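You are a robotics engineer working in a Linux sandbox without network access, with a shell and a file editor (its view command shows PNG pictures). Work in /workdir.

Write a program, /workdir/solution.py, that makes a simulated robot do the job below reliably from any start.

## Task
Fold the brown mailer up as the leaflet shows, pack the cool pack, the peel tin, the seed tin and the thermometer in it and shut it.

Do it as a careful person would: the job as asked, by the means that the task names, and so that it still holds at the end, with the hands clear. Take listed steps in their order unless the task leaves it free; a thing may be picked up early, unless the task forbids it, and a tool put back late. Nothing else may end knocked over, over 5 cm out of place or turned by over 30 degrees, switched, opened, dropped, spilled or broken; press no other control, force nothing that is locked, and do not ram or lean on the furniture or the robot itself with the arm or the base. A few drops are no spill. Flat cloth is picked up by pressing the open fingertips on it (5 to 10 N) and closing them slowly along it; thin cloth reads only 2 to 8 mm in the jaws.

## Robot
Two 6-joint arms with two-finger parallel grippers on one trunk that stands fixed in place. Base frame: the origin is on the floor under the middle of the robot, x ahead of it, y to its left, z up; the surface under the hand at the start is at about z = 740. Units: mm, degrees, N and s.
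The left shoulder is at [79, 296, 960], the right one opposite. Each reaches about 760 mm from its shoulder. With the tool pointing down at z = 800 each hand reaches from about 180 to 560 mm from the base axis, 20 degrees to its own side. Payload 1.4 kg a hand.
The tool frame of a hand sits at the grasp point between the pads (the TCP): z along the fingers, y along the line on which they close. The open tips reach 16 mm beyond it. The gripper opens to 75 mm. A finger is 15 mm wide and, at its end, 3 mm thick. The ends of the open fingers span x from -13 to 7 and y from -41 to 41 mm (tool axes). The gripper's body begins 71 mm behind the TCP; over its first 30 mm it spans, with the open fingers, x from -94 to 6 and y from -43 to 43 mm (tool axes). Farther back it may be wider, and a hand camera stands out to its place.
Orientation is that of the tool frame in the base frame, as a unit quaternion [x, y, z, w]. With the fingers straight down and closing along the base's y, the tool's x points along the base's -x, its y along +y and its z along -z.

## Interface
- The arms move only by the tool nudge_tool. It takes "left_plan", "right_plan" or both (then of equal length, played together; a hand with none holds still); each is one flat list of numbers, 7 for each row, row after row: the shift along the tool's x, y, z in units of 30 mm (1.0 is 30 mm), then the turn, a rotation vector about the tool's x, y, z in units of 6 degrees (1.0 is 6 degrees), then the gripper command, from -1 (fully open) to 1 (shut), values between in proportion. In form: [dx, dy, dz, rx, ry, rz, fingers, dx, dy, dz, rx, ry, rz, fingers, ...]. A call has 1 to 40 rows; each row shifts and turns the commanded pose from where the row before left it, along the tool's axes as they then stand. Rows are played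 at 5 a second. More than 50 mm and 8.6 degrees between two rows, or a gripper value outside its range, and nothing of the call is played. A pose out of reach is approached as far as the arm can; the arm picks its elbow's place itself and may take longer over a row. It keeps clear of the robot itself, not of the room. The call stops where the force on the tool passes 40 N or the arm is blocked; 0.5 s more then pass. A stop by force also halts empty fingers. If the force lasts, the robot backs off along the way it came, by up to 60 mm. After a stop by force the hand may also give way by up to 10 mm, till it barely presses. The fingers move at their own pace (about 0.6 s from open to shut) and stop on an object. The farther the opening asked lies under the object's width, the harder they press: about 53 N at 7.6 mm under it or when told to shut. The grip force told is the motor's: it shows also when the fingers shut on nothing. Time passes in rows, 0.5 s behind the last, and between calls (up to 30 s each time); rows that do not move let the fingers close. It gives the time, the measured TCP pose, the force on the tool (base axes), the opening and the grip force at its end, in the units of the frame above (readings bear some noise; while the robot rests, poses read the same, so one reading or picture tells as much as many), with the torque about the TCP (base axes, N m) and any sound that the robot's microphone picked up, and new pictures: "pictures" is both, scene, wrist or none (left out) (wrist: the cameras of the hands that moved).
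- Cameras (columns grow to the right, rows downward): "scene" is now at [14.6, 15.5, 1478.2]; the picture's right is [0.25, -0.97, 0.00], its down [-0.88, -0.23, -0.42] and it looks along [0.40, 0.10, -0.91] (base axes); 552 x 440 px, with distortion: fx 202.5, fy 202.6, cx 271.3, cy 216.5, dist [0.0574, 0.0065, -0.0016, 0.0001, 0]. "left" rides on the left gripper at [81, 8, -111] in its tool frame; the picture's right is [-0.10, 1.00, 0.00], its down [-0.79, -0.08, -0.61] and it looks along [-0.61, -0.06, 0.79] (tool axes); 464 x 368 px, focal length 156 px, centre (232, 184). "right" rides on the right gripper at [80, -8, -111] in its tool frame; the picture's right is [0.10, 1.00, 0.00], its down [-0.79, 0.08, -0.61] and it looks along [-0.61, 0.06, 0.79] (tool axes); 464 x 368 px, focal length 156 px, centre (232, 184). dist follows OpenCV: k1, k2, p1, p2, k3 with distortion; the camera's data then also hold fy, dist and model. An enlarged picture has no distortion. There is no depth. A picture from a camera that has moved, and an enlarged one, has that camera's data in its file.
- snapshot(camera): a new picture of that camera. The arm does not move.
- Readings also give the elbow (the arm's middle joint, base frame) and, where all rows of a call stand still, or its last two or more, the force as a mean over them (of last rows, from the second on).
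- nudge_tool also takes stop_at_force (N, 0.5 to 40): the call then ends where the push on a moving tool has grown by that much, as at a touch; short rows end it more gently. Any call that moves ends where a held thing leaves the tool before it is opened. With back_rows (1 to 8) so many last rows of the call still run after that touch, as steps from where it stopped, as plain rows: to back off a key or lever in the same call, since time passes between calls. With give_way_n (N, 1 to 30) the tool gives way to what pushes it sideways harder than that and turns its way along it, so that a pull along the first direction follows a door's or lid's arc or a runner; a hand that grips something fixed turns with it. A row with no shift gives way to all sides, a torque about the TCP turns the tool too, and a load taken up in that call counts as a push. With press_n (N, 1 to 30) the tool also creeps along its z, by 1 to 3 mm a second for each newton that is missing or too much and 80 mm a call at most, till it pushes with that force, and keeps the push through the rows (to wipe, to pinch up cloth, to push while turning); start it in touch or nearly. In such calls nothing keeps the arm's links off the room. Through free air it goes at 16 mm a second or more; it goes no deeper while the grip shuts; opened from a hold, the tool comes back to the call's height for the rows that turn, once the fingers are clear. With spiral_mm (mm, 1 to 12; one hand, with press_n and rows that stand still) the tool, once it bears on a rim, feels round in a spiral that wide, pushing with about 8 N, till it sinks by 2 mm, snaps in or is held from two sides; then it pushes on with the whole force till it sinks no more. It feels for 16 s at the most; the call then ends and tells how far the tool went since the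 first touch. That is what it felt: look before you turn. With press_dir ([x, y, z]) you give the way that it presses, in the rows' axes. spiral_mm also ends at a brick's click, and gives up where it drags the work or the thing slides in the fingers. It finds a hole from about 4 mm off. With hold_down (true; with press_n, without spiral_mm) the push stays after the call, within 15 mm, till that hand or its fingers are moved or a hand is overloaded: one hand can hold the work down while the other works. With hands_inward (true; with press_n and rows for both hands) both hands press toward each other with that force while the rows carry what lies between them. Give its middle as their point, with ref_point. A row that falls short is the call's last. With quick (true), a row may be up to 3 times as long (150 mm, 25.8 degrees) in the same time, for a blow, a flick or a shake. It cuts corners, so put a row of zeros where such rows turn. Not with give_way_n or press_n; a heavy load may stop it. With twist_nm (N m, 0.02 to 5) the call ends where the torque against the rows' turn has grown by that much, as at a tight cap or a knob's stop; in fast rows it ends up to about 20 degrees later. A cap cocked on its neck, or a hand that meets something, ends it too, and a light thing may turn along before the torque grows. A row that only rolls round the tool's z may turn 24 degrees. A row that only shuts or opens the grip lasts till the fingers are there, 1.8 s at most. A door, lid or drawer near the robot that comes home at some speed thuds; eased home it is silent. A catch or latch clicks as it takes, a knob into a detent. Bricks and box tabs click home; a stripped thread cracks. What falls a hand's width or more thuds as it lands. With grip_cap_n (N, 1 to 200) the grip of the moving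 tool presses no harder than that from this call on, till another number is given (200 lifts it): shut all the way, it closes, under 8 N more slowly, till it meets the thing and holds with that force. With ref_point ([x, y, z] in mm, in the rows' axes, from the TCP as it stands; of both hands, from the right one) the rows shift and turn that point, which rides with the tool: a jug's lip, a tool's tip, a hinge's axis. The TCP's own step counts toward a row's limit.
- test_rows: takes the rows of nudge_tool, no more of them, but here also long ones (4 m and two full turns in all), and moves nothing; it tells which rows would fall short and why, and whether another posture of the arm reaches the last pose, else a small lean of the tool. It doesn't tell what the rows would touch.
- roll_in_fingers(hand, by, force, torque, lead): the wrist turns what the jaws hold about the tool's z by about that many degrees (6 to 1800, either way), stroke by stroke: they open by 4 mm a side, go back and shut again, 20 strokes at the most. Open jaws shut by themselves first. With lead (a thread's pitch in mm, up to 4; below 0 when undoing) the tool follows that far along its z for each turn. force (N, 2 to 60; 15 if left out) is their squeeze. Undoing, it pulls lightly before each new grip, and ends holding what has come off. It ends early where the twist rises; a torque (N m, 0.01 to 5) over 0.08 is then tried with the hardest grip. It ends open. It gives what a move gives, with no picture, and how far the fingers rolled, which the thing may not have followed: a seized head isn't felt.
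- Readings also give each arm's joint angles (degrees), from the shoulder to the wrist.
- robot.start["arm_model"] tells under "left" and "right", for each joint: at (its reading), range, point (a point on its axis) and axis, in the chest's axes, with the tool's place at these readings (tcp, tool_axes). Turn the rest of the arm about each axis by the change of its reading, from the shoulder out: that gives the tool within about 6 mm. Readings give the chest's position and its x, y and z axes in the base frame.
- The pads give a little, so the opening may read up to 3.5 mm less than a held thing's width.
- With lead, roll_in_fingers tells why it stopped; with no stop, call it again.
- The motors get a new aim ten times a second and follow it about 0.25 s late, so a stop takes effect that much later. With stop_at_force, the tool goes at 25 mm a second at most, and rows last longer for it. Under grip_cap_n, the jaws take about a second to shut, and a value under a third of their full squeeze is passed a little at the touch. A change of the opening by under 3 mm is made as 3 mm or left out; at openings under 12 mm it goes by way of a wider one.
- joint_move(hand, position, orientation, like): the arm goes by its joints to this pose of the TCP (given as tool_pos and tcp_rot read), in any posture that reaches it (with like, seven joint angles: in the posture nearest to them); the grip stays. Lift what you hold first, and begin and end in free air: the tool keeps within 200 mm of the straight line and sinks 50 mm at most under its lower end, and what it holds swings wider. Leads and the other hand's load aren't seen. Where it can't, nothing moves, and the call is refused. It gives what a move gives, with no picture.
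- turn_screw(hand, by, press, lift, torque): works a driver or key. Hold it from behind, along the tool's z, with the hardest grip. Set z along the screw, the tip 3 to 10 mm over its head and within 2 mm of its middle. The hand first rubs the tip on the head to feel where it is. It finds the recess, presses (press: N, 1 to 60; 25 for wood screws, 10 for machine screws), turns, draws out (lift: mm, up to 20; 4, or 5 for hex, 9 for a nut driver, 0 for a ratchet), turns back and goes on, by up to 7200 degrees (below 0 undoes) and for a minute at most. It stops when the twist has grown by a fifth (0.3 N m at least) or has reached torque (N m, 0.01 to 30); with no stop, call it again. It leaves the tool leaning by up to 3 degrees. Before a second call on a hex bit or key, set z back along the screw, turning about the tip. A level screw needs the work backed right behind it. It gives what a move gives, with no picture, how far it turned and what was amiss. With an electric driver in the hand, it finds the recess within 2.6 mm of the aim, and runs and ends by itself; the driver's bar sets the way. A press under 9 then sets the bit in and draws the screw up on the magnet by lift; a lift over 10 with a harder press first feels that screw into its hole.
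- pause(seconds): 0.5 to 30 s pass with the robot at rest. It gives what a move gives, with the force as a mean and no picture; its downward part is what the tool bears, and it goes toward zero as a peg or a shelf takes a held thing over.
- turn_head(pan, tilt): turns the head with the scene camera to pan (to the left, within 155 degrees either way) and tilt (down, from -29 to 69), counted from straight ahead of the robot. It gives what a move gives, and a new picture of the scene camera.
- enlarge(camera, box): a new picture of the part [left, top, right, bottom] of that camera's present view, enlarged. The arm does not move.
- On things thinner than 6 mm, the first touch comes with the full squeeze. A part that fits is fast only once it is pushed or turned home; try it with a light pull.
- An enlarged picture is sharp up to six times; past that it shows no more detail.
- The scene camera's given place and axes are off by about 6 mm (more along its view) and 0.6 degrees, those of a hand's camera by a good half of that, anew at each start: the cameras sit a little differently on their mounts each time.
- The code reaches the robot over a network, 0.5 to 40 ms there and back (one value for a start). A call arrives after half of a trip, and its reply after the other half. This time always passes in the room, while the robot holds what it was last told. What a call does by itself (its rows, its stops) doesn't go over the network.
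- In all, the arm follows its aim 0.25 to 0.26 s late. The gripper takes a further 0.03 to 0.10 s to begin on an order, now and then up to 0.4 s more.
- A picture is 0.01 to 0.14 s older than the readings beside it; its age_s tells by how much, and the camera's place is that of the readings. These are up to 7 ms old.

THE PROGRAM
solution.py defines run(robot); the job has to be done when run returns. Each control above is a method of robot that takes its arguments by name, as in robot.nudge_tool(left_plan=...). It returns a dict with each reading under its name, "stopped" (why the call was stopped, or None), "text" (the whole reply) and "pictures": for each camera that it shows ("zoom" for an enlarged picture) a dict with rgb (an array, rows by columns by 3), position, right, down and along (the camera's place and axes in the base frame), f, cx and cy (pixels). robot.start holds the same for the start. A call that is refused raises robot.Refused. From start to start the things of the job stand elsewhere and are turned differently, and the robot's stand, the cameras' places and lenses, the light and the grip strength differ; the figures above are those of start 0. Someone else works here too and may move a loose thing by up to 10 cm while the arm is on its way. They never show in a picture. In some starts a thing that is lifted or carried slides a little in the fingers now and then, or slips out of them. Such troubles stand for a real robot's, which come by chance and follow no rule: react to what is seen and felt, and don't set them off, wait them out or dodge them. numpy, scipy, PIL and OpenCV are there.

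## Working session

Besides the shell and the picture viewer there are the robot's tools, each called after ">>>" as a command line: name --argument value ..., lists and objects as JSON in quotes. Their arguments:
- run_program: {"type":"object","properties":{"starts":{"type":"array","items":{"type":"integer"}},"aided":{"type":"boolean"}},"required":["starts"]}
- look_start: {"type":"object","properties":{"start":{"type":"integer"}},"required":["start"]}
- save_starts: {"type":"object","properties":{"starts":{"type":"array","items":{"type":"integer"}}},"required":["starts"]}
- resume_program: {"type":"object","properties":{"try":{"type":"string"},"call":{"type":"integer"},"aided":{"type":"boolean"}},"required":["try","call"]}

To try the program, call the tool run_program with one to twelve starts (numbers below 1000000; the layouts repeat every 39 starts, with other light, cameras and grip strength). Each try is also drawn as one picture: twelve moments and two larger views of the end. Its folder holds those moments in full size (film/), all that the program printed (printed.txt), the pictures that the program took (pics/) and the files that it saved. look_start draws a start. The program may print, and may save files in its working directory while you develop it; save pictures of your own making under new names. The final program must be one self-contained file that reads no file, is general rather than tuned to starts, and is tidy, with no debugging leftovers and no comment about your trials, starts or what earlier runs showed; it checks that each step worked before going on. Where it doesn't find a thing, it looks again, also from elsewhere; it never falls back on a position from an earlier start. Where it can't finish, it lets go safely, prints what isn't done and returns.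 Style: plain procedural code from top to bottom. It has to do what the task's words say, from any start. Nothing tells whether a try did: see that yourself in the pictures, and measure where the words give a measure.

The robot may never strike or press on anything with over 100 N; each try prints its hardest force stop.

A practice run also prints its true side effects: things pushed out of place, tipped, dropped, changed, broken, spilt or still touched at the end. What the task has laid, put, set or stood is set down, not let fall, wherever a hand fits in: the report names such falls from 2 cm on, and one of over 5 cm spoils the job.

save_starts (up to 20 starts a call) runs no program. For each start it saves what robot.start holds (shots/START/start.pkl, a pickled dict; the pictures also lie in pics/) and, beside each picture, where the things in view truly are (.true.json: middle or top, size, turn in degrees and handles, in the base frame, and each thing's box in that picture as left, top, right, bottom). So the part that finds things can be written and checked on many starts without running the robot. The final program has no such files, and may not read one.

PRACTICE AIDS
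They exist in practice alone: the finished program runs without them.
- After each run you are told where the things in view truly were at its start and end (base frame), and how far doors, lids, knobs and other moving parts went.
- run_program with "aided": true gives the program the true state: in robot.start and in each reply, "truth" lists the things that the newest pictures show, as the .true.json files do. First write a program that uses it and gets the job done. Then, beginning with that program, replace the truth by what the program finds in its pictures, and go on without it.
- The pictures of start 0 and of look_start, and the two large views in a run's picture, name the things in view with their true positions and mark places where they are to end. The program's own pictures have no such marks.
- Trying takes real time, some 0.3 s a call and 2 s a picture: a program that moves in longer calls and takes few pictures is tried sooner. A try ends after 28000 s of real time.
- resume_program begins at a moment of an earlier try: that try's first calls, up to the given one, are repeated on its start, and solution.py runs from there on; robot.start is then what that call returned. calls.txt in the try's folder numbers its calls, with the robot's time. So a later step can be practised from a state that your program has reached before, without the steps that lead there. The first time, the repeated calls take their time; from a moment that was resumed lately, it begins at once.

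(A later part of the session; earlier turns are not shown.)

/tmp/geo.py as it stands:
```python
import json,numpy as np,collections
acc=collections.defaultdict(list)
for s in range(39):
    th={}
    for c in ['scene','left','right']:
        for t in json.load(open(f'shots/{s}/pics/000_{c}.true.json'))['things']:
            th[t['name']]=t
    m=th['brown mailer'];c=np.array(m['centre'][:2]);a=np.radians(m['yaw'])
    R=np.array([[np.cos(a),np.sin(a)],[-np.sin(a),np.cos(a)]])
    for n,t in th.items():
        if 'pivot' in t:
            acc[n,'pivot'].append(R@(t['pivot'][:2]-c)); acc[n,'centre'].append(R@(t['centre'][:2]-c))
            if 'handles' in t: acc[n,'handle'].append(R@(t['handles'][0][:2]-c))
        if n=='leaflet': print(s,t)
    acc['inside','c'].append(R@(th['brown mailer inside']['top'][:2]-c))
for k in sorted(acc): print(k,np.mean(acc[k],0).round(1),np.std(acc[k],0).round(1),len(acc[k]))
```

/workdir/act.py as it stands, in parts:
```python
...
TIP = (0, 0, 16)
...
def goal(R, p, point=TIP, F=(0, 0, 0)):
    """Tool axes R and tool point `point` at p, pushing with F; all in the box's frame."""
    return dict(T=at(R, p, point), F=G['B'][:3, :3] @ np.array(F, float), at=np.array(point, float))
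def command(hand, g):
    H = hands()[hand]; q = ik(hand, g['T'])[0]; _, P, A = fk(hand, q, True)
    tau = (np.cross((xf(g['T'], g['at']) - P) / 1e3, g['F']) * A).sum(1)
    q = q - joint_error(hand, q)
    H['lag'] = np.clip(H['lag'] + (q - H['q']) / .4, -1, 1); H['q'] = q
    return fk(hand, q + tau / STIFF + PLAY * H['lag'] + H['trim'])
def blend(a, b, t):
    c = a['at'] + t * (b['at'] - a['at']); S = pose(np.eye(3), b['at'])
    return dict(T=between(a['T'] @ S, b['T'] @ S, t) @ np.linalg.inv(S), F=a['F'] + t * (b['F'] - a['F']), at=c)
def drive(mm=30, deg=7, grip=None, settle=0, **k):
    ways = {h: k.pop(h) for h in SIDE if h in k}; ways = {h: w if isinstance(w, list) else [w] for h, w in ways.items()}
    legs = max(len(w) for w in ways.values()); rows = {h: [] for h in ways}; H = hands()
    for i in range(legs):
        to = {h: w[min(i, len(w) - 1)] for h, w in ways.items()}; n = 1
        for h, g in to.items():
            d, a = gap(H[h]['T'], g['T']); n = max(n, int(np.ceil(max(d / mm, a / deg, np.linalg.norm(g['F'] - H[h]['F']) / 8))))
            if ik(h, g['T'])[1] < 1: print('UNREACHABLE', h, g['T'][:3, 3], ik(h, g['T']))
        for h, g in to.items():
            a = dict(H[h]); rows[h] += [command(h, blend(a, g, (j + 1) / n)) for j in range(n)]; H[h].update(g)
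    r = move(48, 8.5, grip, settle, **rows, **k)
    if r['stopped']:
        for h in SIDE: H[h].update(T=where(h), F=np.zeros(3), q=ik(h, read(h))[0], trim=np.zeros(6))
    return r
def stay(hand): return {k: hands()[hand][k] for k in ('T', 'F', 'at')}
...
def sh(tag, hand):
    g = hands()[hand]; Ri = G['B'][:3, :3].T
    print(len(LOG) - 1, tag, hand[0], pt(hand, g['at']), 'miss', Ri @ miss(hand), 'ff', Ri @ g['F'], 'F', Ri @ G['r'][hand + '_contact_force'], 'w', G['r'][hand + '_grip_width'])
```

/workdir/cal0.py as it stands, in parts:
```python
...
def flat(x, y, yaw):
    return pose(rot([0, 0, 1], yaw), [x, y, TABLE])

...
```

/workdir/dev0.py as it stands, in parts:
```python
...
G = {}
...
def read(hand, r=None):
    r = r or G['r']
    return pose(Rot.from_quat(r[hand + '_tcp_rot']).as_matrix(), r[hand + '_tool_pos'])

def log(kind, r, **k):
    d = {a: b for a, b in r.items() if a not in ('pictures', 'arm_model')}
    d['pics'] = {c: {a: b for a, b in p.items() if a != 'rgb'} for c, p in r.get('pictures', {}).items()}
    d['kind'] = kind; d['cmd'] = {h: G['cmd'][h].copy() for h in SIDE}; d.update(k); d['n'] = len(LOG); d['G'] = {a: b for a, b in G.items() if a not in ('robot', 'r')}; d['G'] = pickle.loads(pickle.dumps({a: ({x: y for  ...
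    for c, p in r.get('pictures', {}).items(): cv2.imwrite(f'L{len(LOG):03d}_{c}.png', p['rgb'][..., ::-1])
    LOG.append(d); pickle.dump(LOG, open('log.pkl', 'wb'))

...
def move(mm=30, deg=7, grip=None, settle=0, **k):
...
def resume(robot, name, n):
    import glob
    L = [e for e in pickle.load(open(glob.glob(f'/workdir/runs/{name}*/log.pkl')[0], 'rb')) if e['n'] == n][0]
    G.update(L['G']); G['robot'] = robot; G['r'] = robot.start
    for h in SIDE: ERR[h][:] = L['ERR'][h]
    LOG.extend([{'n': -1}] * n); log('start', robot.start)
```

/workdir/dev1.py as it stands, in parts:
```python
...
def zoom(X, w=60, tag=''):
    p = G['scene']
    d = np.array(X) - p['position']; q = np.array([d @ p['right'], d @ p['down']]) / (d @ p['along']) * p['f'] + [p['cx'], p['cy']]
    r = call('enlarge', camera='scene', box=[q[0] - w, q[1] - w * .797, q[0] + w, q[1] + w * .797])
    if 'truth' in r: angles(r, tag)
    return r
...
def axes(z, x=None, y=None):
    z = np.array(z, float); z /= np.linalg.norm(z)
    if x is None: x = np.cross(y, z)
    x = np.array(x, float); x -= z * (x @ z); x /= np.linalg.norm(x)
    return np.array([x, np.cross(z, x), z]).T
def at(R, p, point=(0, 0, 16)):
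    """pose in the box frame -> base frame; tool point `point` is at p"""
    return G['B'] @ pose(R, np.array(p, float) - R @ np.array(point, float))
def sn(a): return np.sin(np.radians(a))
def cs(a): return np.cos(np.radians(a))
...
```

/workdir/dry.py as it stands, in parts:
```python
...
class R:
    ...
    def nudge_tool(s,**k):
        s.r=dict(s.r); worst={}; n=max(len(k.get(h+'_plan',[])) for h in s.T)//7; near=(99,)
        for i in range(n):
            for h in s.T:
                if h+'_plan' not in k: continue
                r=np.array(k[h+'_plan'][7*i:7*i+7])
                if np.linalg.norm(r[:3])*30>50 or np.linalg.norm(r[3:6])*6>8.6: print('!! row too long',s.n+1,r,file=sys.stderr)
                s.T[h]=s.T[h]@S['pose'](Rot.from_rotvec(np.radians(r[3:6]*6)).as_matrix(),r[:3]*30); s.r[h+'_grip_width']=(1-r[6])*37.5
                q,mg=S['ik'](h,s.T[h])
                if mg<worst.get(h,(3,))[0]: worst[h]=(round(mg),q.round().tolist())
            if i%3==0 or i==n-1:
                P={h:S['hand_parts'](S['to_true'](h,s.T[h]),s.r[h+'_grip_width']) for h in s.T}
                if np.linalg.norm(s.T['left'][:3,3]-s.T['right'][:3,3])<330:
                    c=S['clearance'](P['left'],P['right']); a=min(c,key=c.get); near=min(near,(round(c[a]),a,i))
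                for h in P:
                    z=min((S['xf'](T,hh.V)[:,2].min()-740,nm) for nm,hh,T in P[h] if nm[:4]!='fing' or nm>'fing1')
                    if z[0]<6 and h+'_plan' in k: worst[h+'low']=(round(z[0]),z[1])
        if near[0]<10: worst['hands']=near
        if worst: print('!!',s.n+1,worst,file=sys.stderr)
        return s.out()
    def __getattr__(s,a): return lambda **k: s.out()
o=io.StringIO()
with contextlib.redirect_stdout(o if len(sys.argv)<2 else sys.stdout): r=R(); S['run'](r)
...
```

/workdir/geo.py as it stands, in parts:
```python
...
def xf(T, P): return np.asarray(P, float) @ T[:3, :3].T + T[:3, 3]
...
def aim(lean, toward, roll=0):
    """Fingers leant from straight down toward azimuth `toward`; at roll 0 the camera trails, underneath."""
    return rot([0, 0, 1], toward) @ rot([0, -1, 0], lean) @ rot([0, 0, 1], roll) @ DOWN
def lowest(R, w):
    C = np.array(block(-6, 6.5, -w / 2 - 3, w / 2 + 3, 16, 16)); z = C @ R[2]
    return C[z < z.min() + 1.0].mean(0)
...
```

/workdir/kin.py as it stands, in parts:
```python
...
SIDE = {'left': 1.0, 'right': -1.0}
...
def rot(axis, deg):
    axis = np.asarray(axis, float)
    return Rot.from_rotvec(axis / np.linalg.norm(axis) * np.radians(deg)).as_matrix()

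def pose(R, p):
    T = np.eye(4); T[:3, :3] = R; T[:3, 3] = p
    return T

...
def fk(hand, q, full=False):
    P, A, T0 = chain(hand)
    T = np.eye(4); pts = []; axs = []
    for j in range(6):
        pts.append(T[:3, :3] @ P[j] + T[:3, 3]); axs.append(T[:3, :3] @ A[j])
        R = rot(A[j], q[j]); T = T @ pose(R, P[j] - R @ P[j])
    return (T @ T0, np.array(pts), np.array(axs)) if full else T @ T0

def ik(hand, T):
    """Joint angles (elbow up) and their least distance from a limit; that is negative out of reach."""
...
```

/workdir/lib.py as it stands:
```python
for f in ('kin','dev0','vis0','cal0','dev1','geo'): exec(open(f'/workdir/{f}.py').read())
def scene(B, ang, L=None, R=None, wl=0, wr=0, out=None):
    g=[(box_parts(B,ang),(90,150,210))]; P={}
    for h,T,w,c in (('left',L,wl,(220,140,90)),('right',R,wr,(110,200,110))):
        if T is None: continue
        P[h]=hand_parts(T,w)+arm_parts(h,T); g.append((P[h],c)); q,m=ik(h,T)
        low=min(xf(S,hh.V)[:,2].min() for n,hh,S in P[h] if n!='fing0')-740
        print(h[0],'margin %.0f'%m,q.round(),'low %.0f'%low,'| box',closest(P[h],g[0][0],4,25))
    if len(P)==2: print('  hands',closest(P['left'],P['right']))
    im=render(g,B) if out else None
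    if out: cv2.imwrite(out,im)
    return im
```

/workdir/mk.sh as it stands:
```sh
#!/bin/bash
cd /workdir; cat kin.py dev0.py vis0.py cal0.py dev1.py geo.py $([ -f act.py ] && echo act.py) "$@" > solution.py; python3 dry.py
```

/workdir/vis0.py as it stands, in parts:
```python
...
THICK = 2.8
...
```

View /workdir/tmp/m.png

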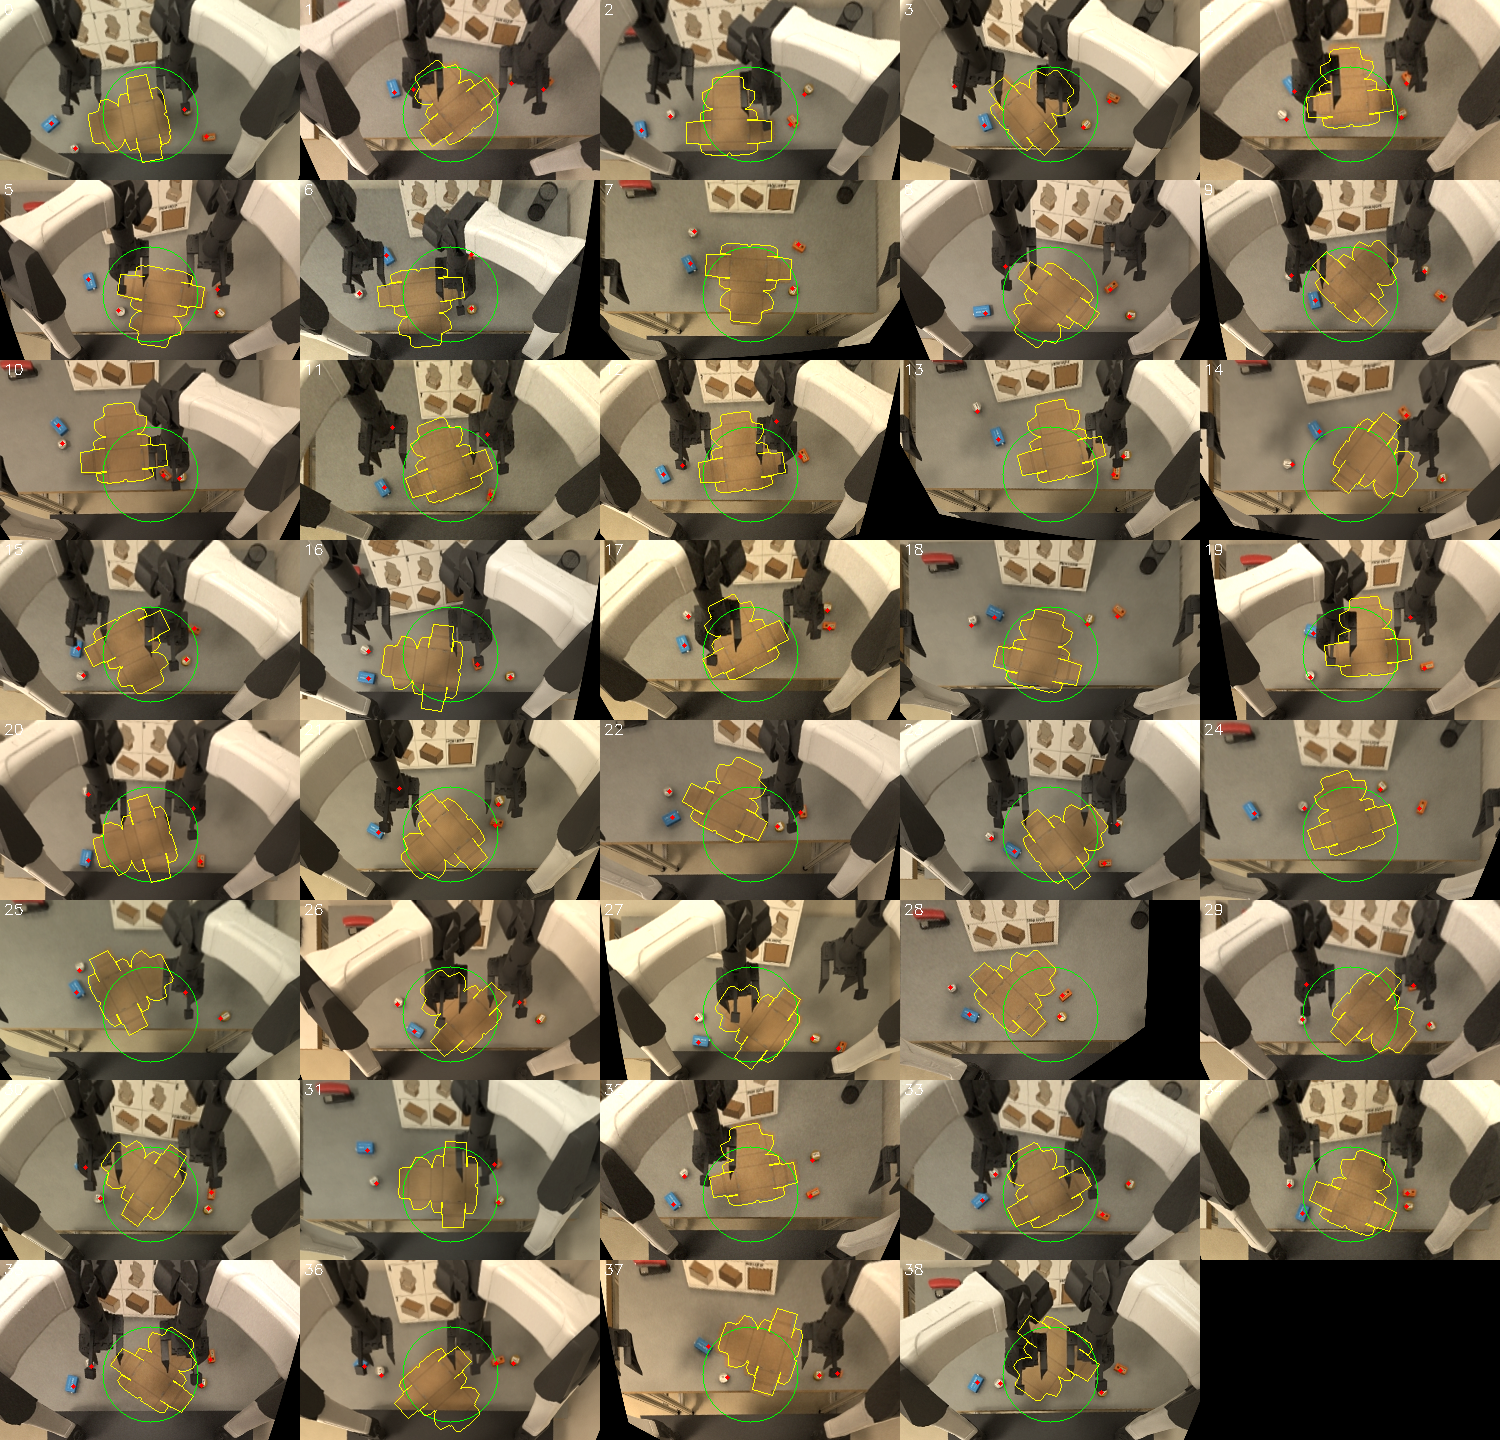

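```bash
cd /workdir && sed -i "s/'dev1','geo')/'dev1','geo','act')/" lib.py && cat > t1.py <<'E'
exec(open('lib.py').read())
def m(h,R,p,pt=TIP): return int(ik(h,at(R,p,pt))[1])
for x0 in (330,420):
 for yc in (-60,0):
  for yaw in (0,-15):
    G['B']=B=flat(x0,yc,yaw); X=[-1,0,0]; o=[]
    for h in SIDE:
        o.append(('front',h[0],[m(h,axes([0,-sn(t),-cs(t)],x=X),[-30,-56.5-(30*cs(t)),3+30*sn(t)]) for t in (-3,20,30,40)]))
    o.append(('tuck l',[m('left',axes([0,sn(t),-cs(t)],x=X),[-30,224+(30*cs(t)),3+30*sn(t)]) for t in (-3,20,30,40)]))
    o.append(('scoop l',[m('left',axes([0,-sn(t),-cs(t)],x=X),[0,v,z]) for t,v,z in ((55,270,8),(55,150,150),(65,100,10),(55,56,50),(40,20,33))]))
    o.append(('hold r',m('right',axes([0,sn(55),-cs(55)],x=X),[0,-10,3]),'scoop r',m('right',axes([0,sn(50),-cs(50)],x=X),[-30,-115,8])))
    print(x0,yc,yaw,*o)
E
python3 t1.py
```

```text
330 -60 0 ('front', 'l', [-2, 39, 57, 62]) ('front', 'r', [51, 41, 30, 18]) ('tuck l', [47, 46, 37, 26]) ('scoop l', [34, 34, 27, 40, 56]) ('hold r', 35, 'scoop r', 38)
330 -60 -15 ('front', 'l', [3, 38, 51, 55]) ('front', 'r', [45, 38, 25, 11]) ('tuck l', [54, 46, 41, 33]) ('scoop l', [24, 32, 23, 34, 50]) ('hold r', 32, 'scoop r', 22)
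330 0 0 ('front', 'l', [22, 62, 67, 59]) ('front', 'r', [58, 33, 20, 5]) ('tuck l', [43, 51, 46, 36]) ('scoop l', [38, 33, 23, 36, 53]) ('hold r', 39, 'scoop r', 38)
330 0 -15 ('front', 'l', [29, 59, 62, 53]) ('front', 'r', [54, 30, 15, 0]) ('tuck l', [55, 54, 50, 45]) ('scoop l', [13, 19, 23, 33, 49]) ('hold r', 36, 'scoop r', 19)
420 -60 0 ('front', 'l', [-28, 9, 24, 39]) ('front', 'r', [50, 31, 20, 6]) ('tuck l', [52, 37, 28, 17]) ('scoop l', [33, 33, 26, 38, 51]) ('hold r', 34, 'scoop r', 38)
420 -60 -15 ('front', 'l', [-20, 8, 18, 28]) ('front', 'r', [55, 27, 13, -3]) ('tuck l', [39, 35, 30, 23]) ('scoop l', [-8, 10, 22, 29, 25]) ('hold r', 40, 'scoop r', 39)
420 0 0 ('front', 'l', [-6, 29, 43, 55]) ('front', 'r', [47, 21, 7, -18]) ('tuck l', [53, 44, 37, 28]) ('scoop l', [29, 33, 23, 35, 51]) ('hold r', 37, 'scoop r', 38)
420 0 -15 ('front', 'l', [2, 27, 36, 44]) ('front', 'r', [51, 18, 0, -23]) ('tuck l', [41, 42, 40, 36]) ('scoop l', [-15, 0, 17, 32, 35]) ('hold r', 46, 'scoop r', 41)
```

```bash
cd /workdir && python3 - <<'E'
s=open('act.py').read()
s=s.replace('''def drive(mm=30, deg=7, grip=None, settle=0, **k):''','''def swing(hand, a, b, t):
    qa, qb = ik(hand, a['T'])[0], ik(hand, b['T'])[0]
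    return dict(b, T=fk(hand, qa + t * (qb - qa)), F=a['F'] + t * (b['F'] - a['F'])) if t < 1 else b
def drive(mm=30, deg=7, grip=None, settle=0, free=False, **k):''')
s=s.replace('''rows[h] += [command(h, blend(a, g, (j + 1) / n)) for j in range(n)]''','''rows[h] += [command(h, swing(h, a, g, (j + 1) / n) if free else blend(a, g, (j + 1) / n)) for j in range(n)]''')
s=s.replace('''    r = move(48, 8.5, grip''','''    G['free'] = free
    r = move(48, 8.5, grip''')
s+='''
def back_off(g, mm, up=0):
    T = g['T'].copy(); T[:3, 3] += -mm * T[:3, 2] + [0, 0, up]
    return dict(g, T=T, F=np.zeros(3))
def home(hand):
    s = SIDE[hand]
    return dict(T=pose(aim(20, -35 * s), [290, 300 * s, 900]), F=np.zeros(3), at=np.array(TIP, float))
def travel(**k): return drive(42, 7.5, free=True, **k)
def go_home(*hs, **k): return travel(**{h: home(h) for h in hs or SIDE}, **k)
def look(tag='', w=70):
    r = zoom(xf(G['B'], [0, 30, 40]), w, tag)
    t = [t for t in r['truth'] if t['name'] == 'brown mailer'][0]
    G['B'] = flat(*(np.array([*t['centre'][:2], t['yaw']]) + G['dB']))
    for t in r['truth']:
        if 'now' in t:
            w = t['name'].split()[2:]; s = {'left': 'L', 'right': 'R'}.get(w[0], ''); w = ' '.join(w[bool(s):])
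            G.setdefault('ang', {})[{'front wall': 'front', 'back wall': 'back', 'tuck flap': 'tuck', 'front ear': 'fear', 'back ear': 'bear', 'outer wall': 'outer', 'inner wall': 'inner', 'wall top': 'top', 'lid wing': 'wing'}.get(w, w) + s] = t['now']
def pose2(B): return np.array([B[0, 3], B[1, 3], np.degrees(np.arctan2(B[1, 0], B[0, 0]))])
'''
open('act.py','w').write(s)
s=open('dry.py').read()
s=s.replace("                for h in P:\n","""                for h in P:
                    if S['G'].get('free') and h+'_plan' in k:
                        c=S['clearance'](P[h]+S['arm_parts'](h,s.T[h]),S['box_parts'](S['G']['B'],S['G'].get('ang',{}))); a=min(c,key=c.get)
                        if c[a]<worst.get(h+'box',(6,))[0]: worst[h+'box']=(round(c[a]),a,i)
""")
s=s.replace("o=io.StringIO()","S['DRY']=True\nif 'look' in S: S['look']=lambda *a,**k: S['call']('snapshot')\no=io.StringIO()")
s=s.replace("s.r[h+'_grip_width']=(1-r[6])*37.5","s.r[h+'_grip_width']=(1-r[6])*37.5 if k.get('grip_cap_n',200)>100 and not (r[6]==1 and s.r[h+'_grip_width']==55) else 55")
open('dry.py','w').write(s)
E
cat > job.py <<'E'
UP = np.array([0, 0, 1.0])
def slide(to):
    """Drags the flat blank with a fingertip of each hand so that its middle gets to `to` (x, y, yaw)."""
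    mid = np.array([0, 60, THICK]); B = G['B']; c = xf(B, mid); yaw = pose2(B)[2]
    turn = to[2] - yaw; c1 = np.array([to[0], to[1], c[2]])
    def tips(c, a, z, f):
        out = {}
        for h, s in SIDE.items():
            R = aim(30, -55 * s, 0); p = lowest(R, 0); w = c + s * 90 * np.array([-sn(a), cs(a), 0]) + [0, 0, z]
            out[h] = dict(T=pose(R, w - R @ p), F=np.array([0, 0, -f]), at=p)
        return out
    travel(**tips(c, -turn / 2, 30, 0), grip=1)
    way = [tips(c, -turn / 2, 6, 0), tips(c, -turn / 2, -1, 0), tips(c, -turn / 2, 0, 9)]
    drive(mm=8, **{h: [w[h] for w in way] for h in SIDE})
    way = [tips(c1, -turn / 2, 0, 9)] + [tips(c1, a, 0, 9) for a in np.linspace(-turn / 2, turn / 2, 9)]
    drive(mm=12, **{h: [w[h] for w in way] for h in SIDE})
    for h in SIDE: sh('slid', h)
    way = [tips(c1, turn / 2, 3, 0), tips(c1, turn / 2, 30, 0)]
    drive(mm=12, **{h: [w[h] for w in way] for h in SIDE})
    G['B'] = pose(rot(UP, to[2]), c1 - rot(UP, to[2]) @ mid)

def pinch_up(hand, crease, out, length, along, tilt=38):
    """One fingertip behind the crease, the other at the flap's edge; the hand tilts and takes the flap up."""
    c, d = np.array([*crease, THICK]), np.array([*out, 0.0])
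    R = lambda t: axes(sn(t) * d - cs(t) * UP, x=along)
    side = np.sign(R(0)[:, 1] @ d); spare = (75 - length) / 2
    mid = lambda z, f: goal(R(-2.5), c + d * length / 2 + UP * (z - 1.4), TIP, -f * UP)
    travel(**{hand: mid(35, 0)}, grip=-1); drive(**{hand: mid(8, 0)}, mm=10); sh('over', hand)
    drive(**{hand: [mid(-1, 0), mid(0, 20)]}, mm=5); sh('down', hand)
    w = drive(**{hand: stay(hand)}, grip=1, settle=5, grip_cap_n=22)[hand + '_grip_width']
    heel = (0, -side * (length / 2 + 1), 16)
    tilted = lambda t, f, z=0: goal(R(t), c - d + UP * z, heel, -f * UP)
    w1 = drive(**{hand: [tilted(0, 22), tilted(tilt, 22)]}, deg=3)[hand + '_grip_width']; sh(f'tilted {w}', hand)
    drive(**{hand: [tilted(tilt / 3, 15), tilted(tilt / 3, 0)]}, deg=5)
    drive(**{hand: tilted(tilt / 3, 0, 2)}, grip=-1, settle=2, grip_cap_n=200)
    drive(**{hand: tilted(tilt / 3, 0, 50)})
    return w1 > length - 9

def hold(hand, R, spot, force=22):
    p = lowest(R, 0); g = lambda z, f: goal(R, [*spot, THICK + z], p, -f * UP)
    travel(**{hand: back_off(g(50, 0), 40)}, grip=1)
    drive(**{hand: [g(8, 0), g(-1, 0), g(0, force)]}, mm=10); sh('hold', hand)
def let_go(hand):
    g = stay(hand)
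    drive(**{hand: [back_off(g, 0, 3), back_off(g, 40, 50)]}, mm=20)

def pusher(out, along, lean):
    """Shut fingers that point in over the crease, and the upper corner of their tips."""
    R = axes(-sn(lean) * np.array([*out, 0.0]) - cs(lean) * UP, x=along)
    return R, (0, 3 * np.sign(R[2, 1]), 16)
def on_flap(crease, out, a, r, lean, along, f=0):
    d = np.array([*out, 0.0]); e, n = cs(a) * d + sn(a) * UP, cs(a) * UP - sn(a) * d
    R, p = pusher(out, along, lean)
    return goal(R, np.array([*crease, 1.4]) + r * e - 1.4 * n, p, f * n)
E
cat > e6.py <<'E'
def run(robot):
    resume(robot,'012',19);G['dB']=np.array([0,-2.5,0]);x0=330
    look();go_home()
    slide([x0,0,-36]);go_home();look()
    slide([x0,0,0]);go_home();look()
    X=[-1,0,0]
    print(pinch_up('right',(-30,-56.5),(0,-1),58,X));go_home('right');look()
    print(pinch_up('left',(-10,224),(0,1),52.5,X));go_home('left');look()
E
sed -i 's/echo act.py)/echo act.py job.py)/' mk.sh; sed -i "s/'geo','act')/'geo','act','job')/" lib.py; cat runs/012*/calls.txt | cut -c1-150 | tail -22 | head -12; python3 - <<'E'
import pickle,glob
for e in pickle.load(open(glob.glob('/workdir/runs/012*/log.pkl')[0],'rb'))[15:23]: print(e['n'],e['kind'],list(e['G']),e['ERR']['left'][:2],e.get('left_tool_pos'))
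E
```

```text
17 36.3 s nudge_tool
18 39.4 s nudge_tool
19 43.2 s turn_head
20 47.3 s nudge_tool
21 48.6 s nudge_tool
22 52.4 s nudge_tool
23 54.1 s nudge_tool
24 55.3 s nudge_tool
25 56.2 s nudge_tool
26 56.3 s enlarge
27 57.5 s nudge_tool
28 57.6 s enlarge
15 nudge_tool ['cmd', 'grip'] [0. 0.] [248.6, 465.4, 1009.4]
16 enlarge ['cmd', 'grip'] [0. 0.] None
17 nudge_tool ['cmd', 'grip'] [0. 0.] [248.6, 465.4, 1009.4]
18 nudge_tool ['cmd', 'grip'] [0. 0.] [248.7, 465.4, 1009.4]
19 turn_head ['cmd', 'grip', 'B'] [0.58345013 0.08801714] [248.6, 465.4, 1009.4]
20 nudge_tool ['cmd', 'grip', 'B', 'scene'] [0.58345013 0.08801714] [411.5, 57.9, 785.4]
21 nudge_tool ['cmd', 'grip', 'B', 'scene'] [0.58345013 0.08801714] [411.8, 55.5, 756.8]
22 nudge_tool ['cmd', 'grip', 'B', 'scene'] [0.58345013 0.08801714] [411.8, 54.8, 757.0]
```

```bash
cd /workdir && ls && wc -l *.py && cat mk.sh
```

```text
__pycache__
act.py
cal0.py
dev0.py
dev1.py
dry.py
e1.py
e2.py
e3.py
e4.py
e5.py
e6.py
e7.py
geo.py
job.py
kin.py
lib.py
mk.sh
mont.py
pics
runs
shots
solution.py
start0
t1.py
t2.py
tmp
vis0.py
   72 act.py
   65 cal0.py
   83 dev0.py
   82 dev1.py
   45 dry.py
   21 e1.py
   19 e2.py
   16 e3.py
   22 e4.py
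   20 e5.py
    8 e6.py
    9 e7.py
   89 geo.py
   54 job.py
   48 kin.py
   12 lib.py
   17 mont.py
  491 solution.py
   12 t1.py
   17 t2.py
   60 vis0.py
 1262 total
#!/bin/bash
cd /workdir; cat kin.py dev0.py vis0.py cal0.py dev1.py geo.py $([ -f act.py ] && echo act.py job.py) "$@" > solution.py; python3 dry.py
```

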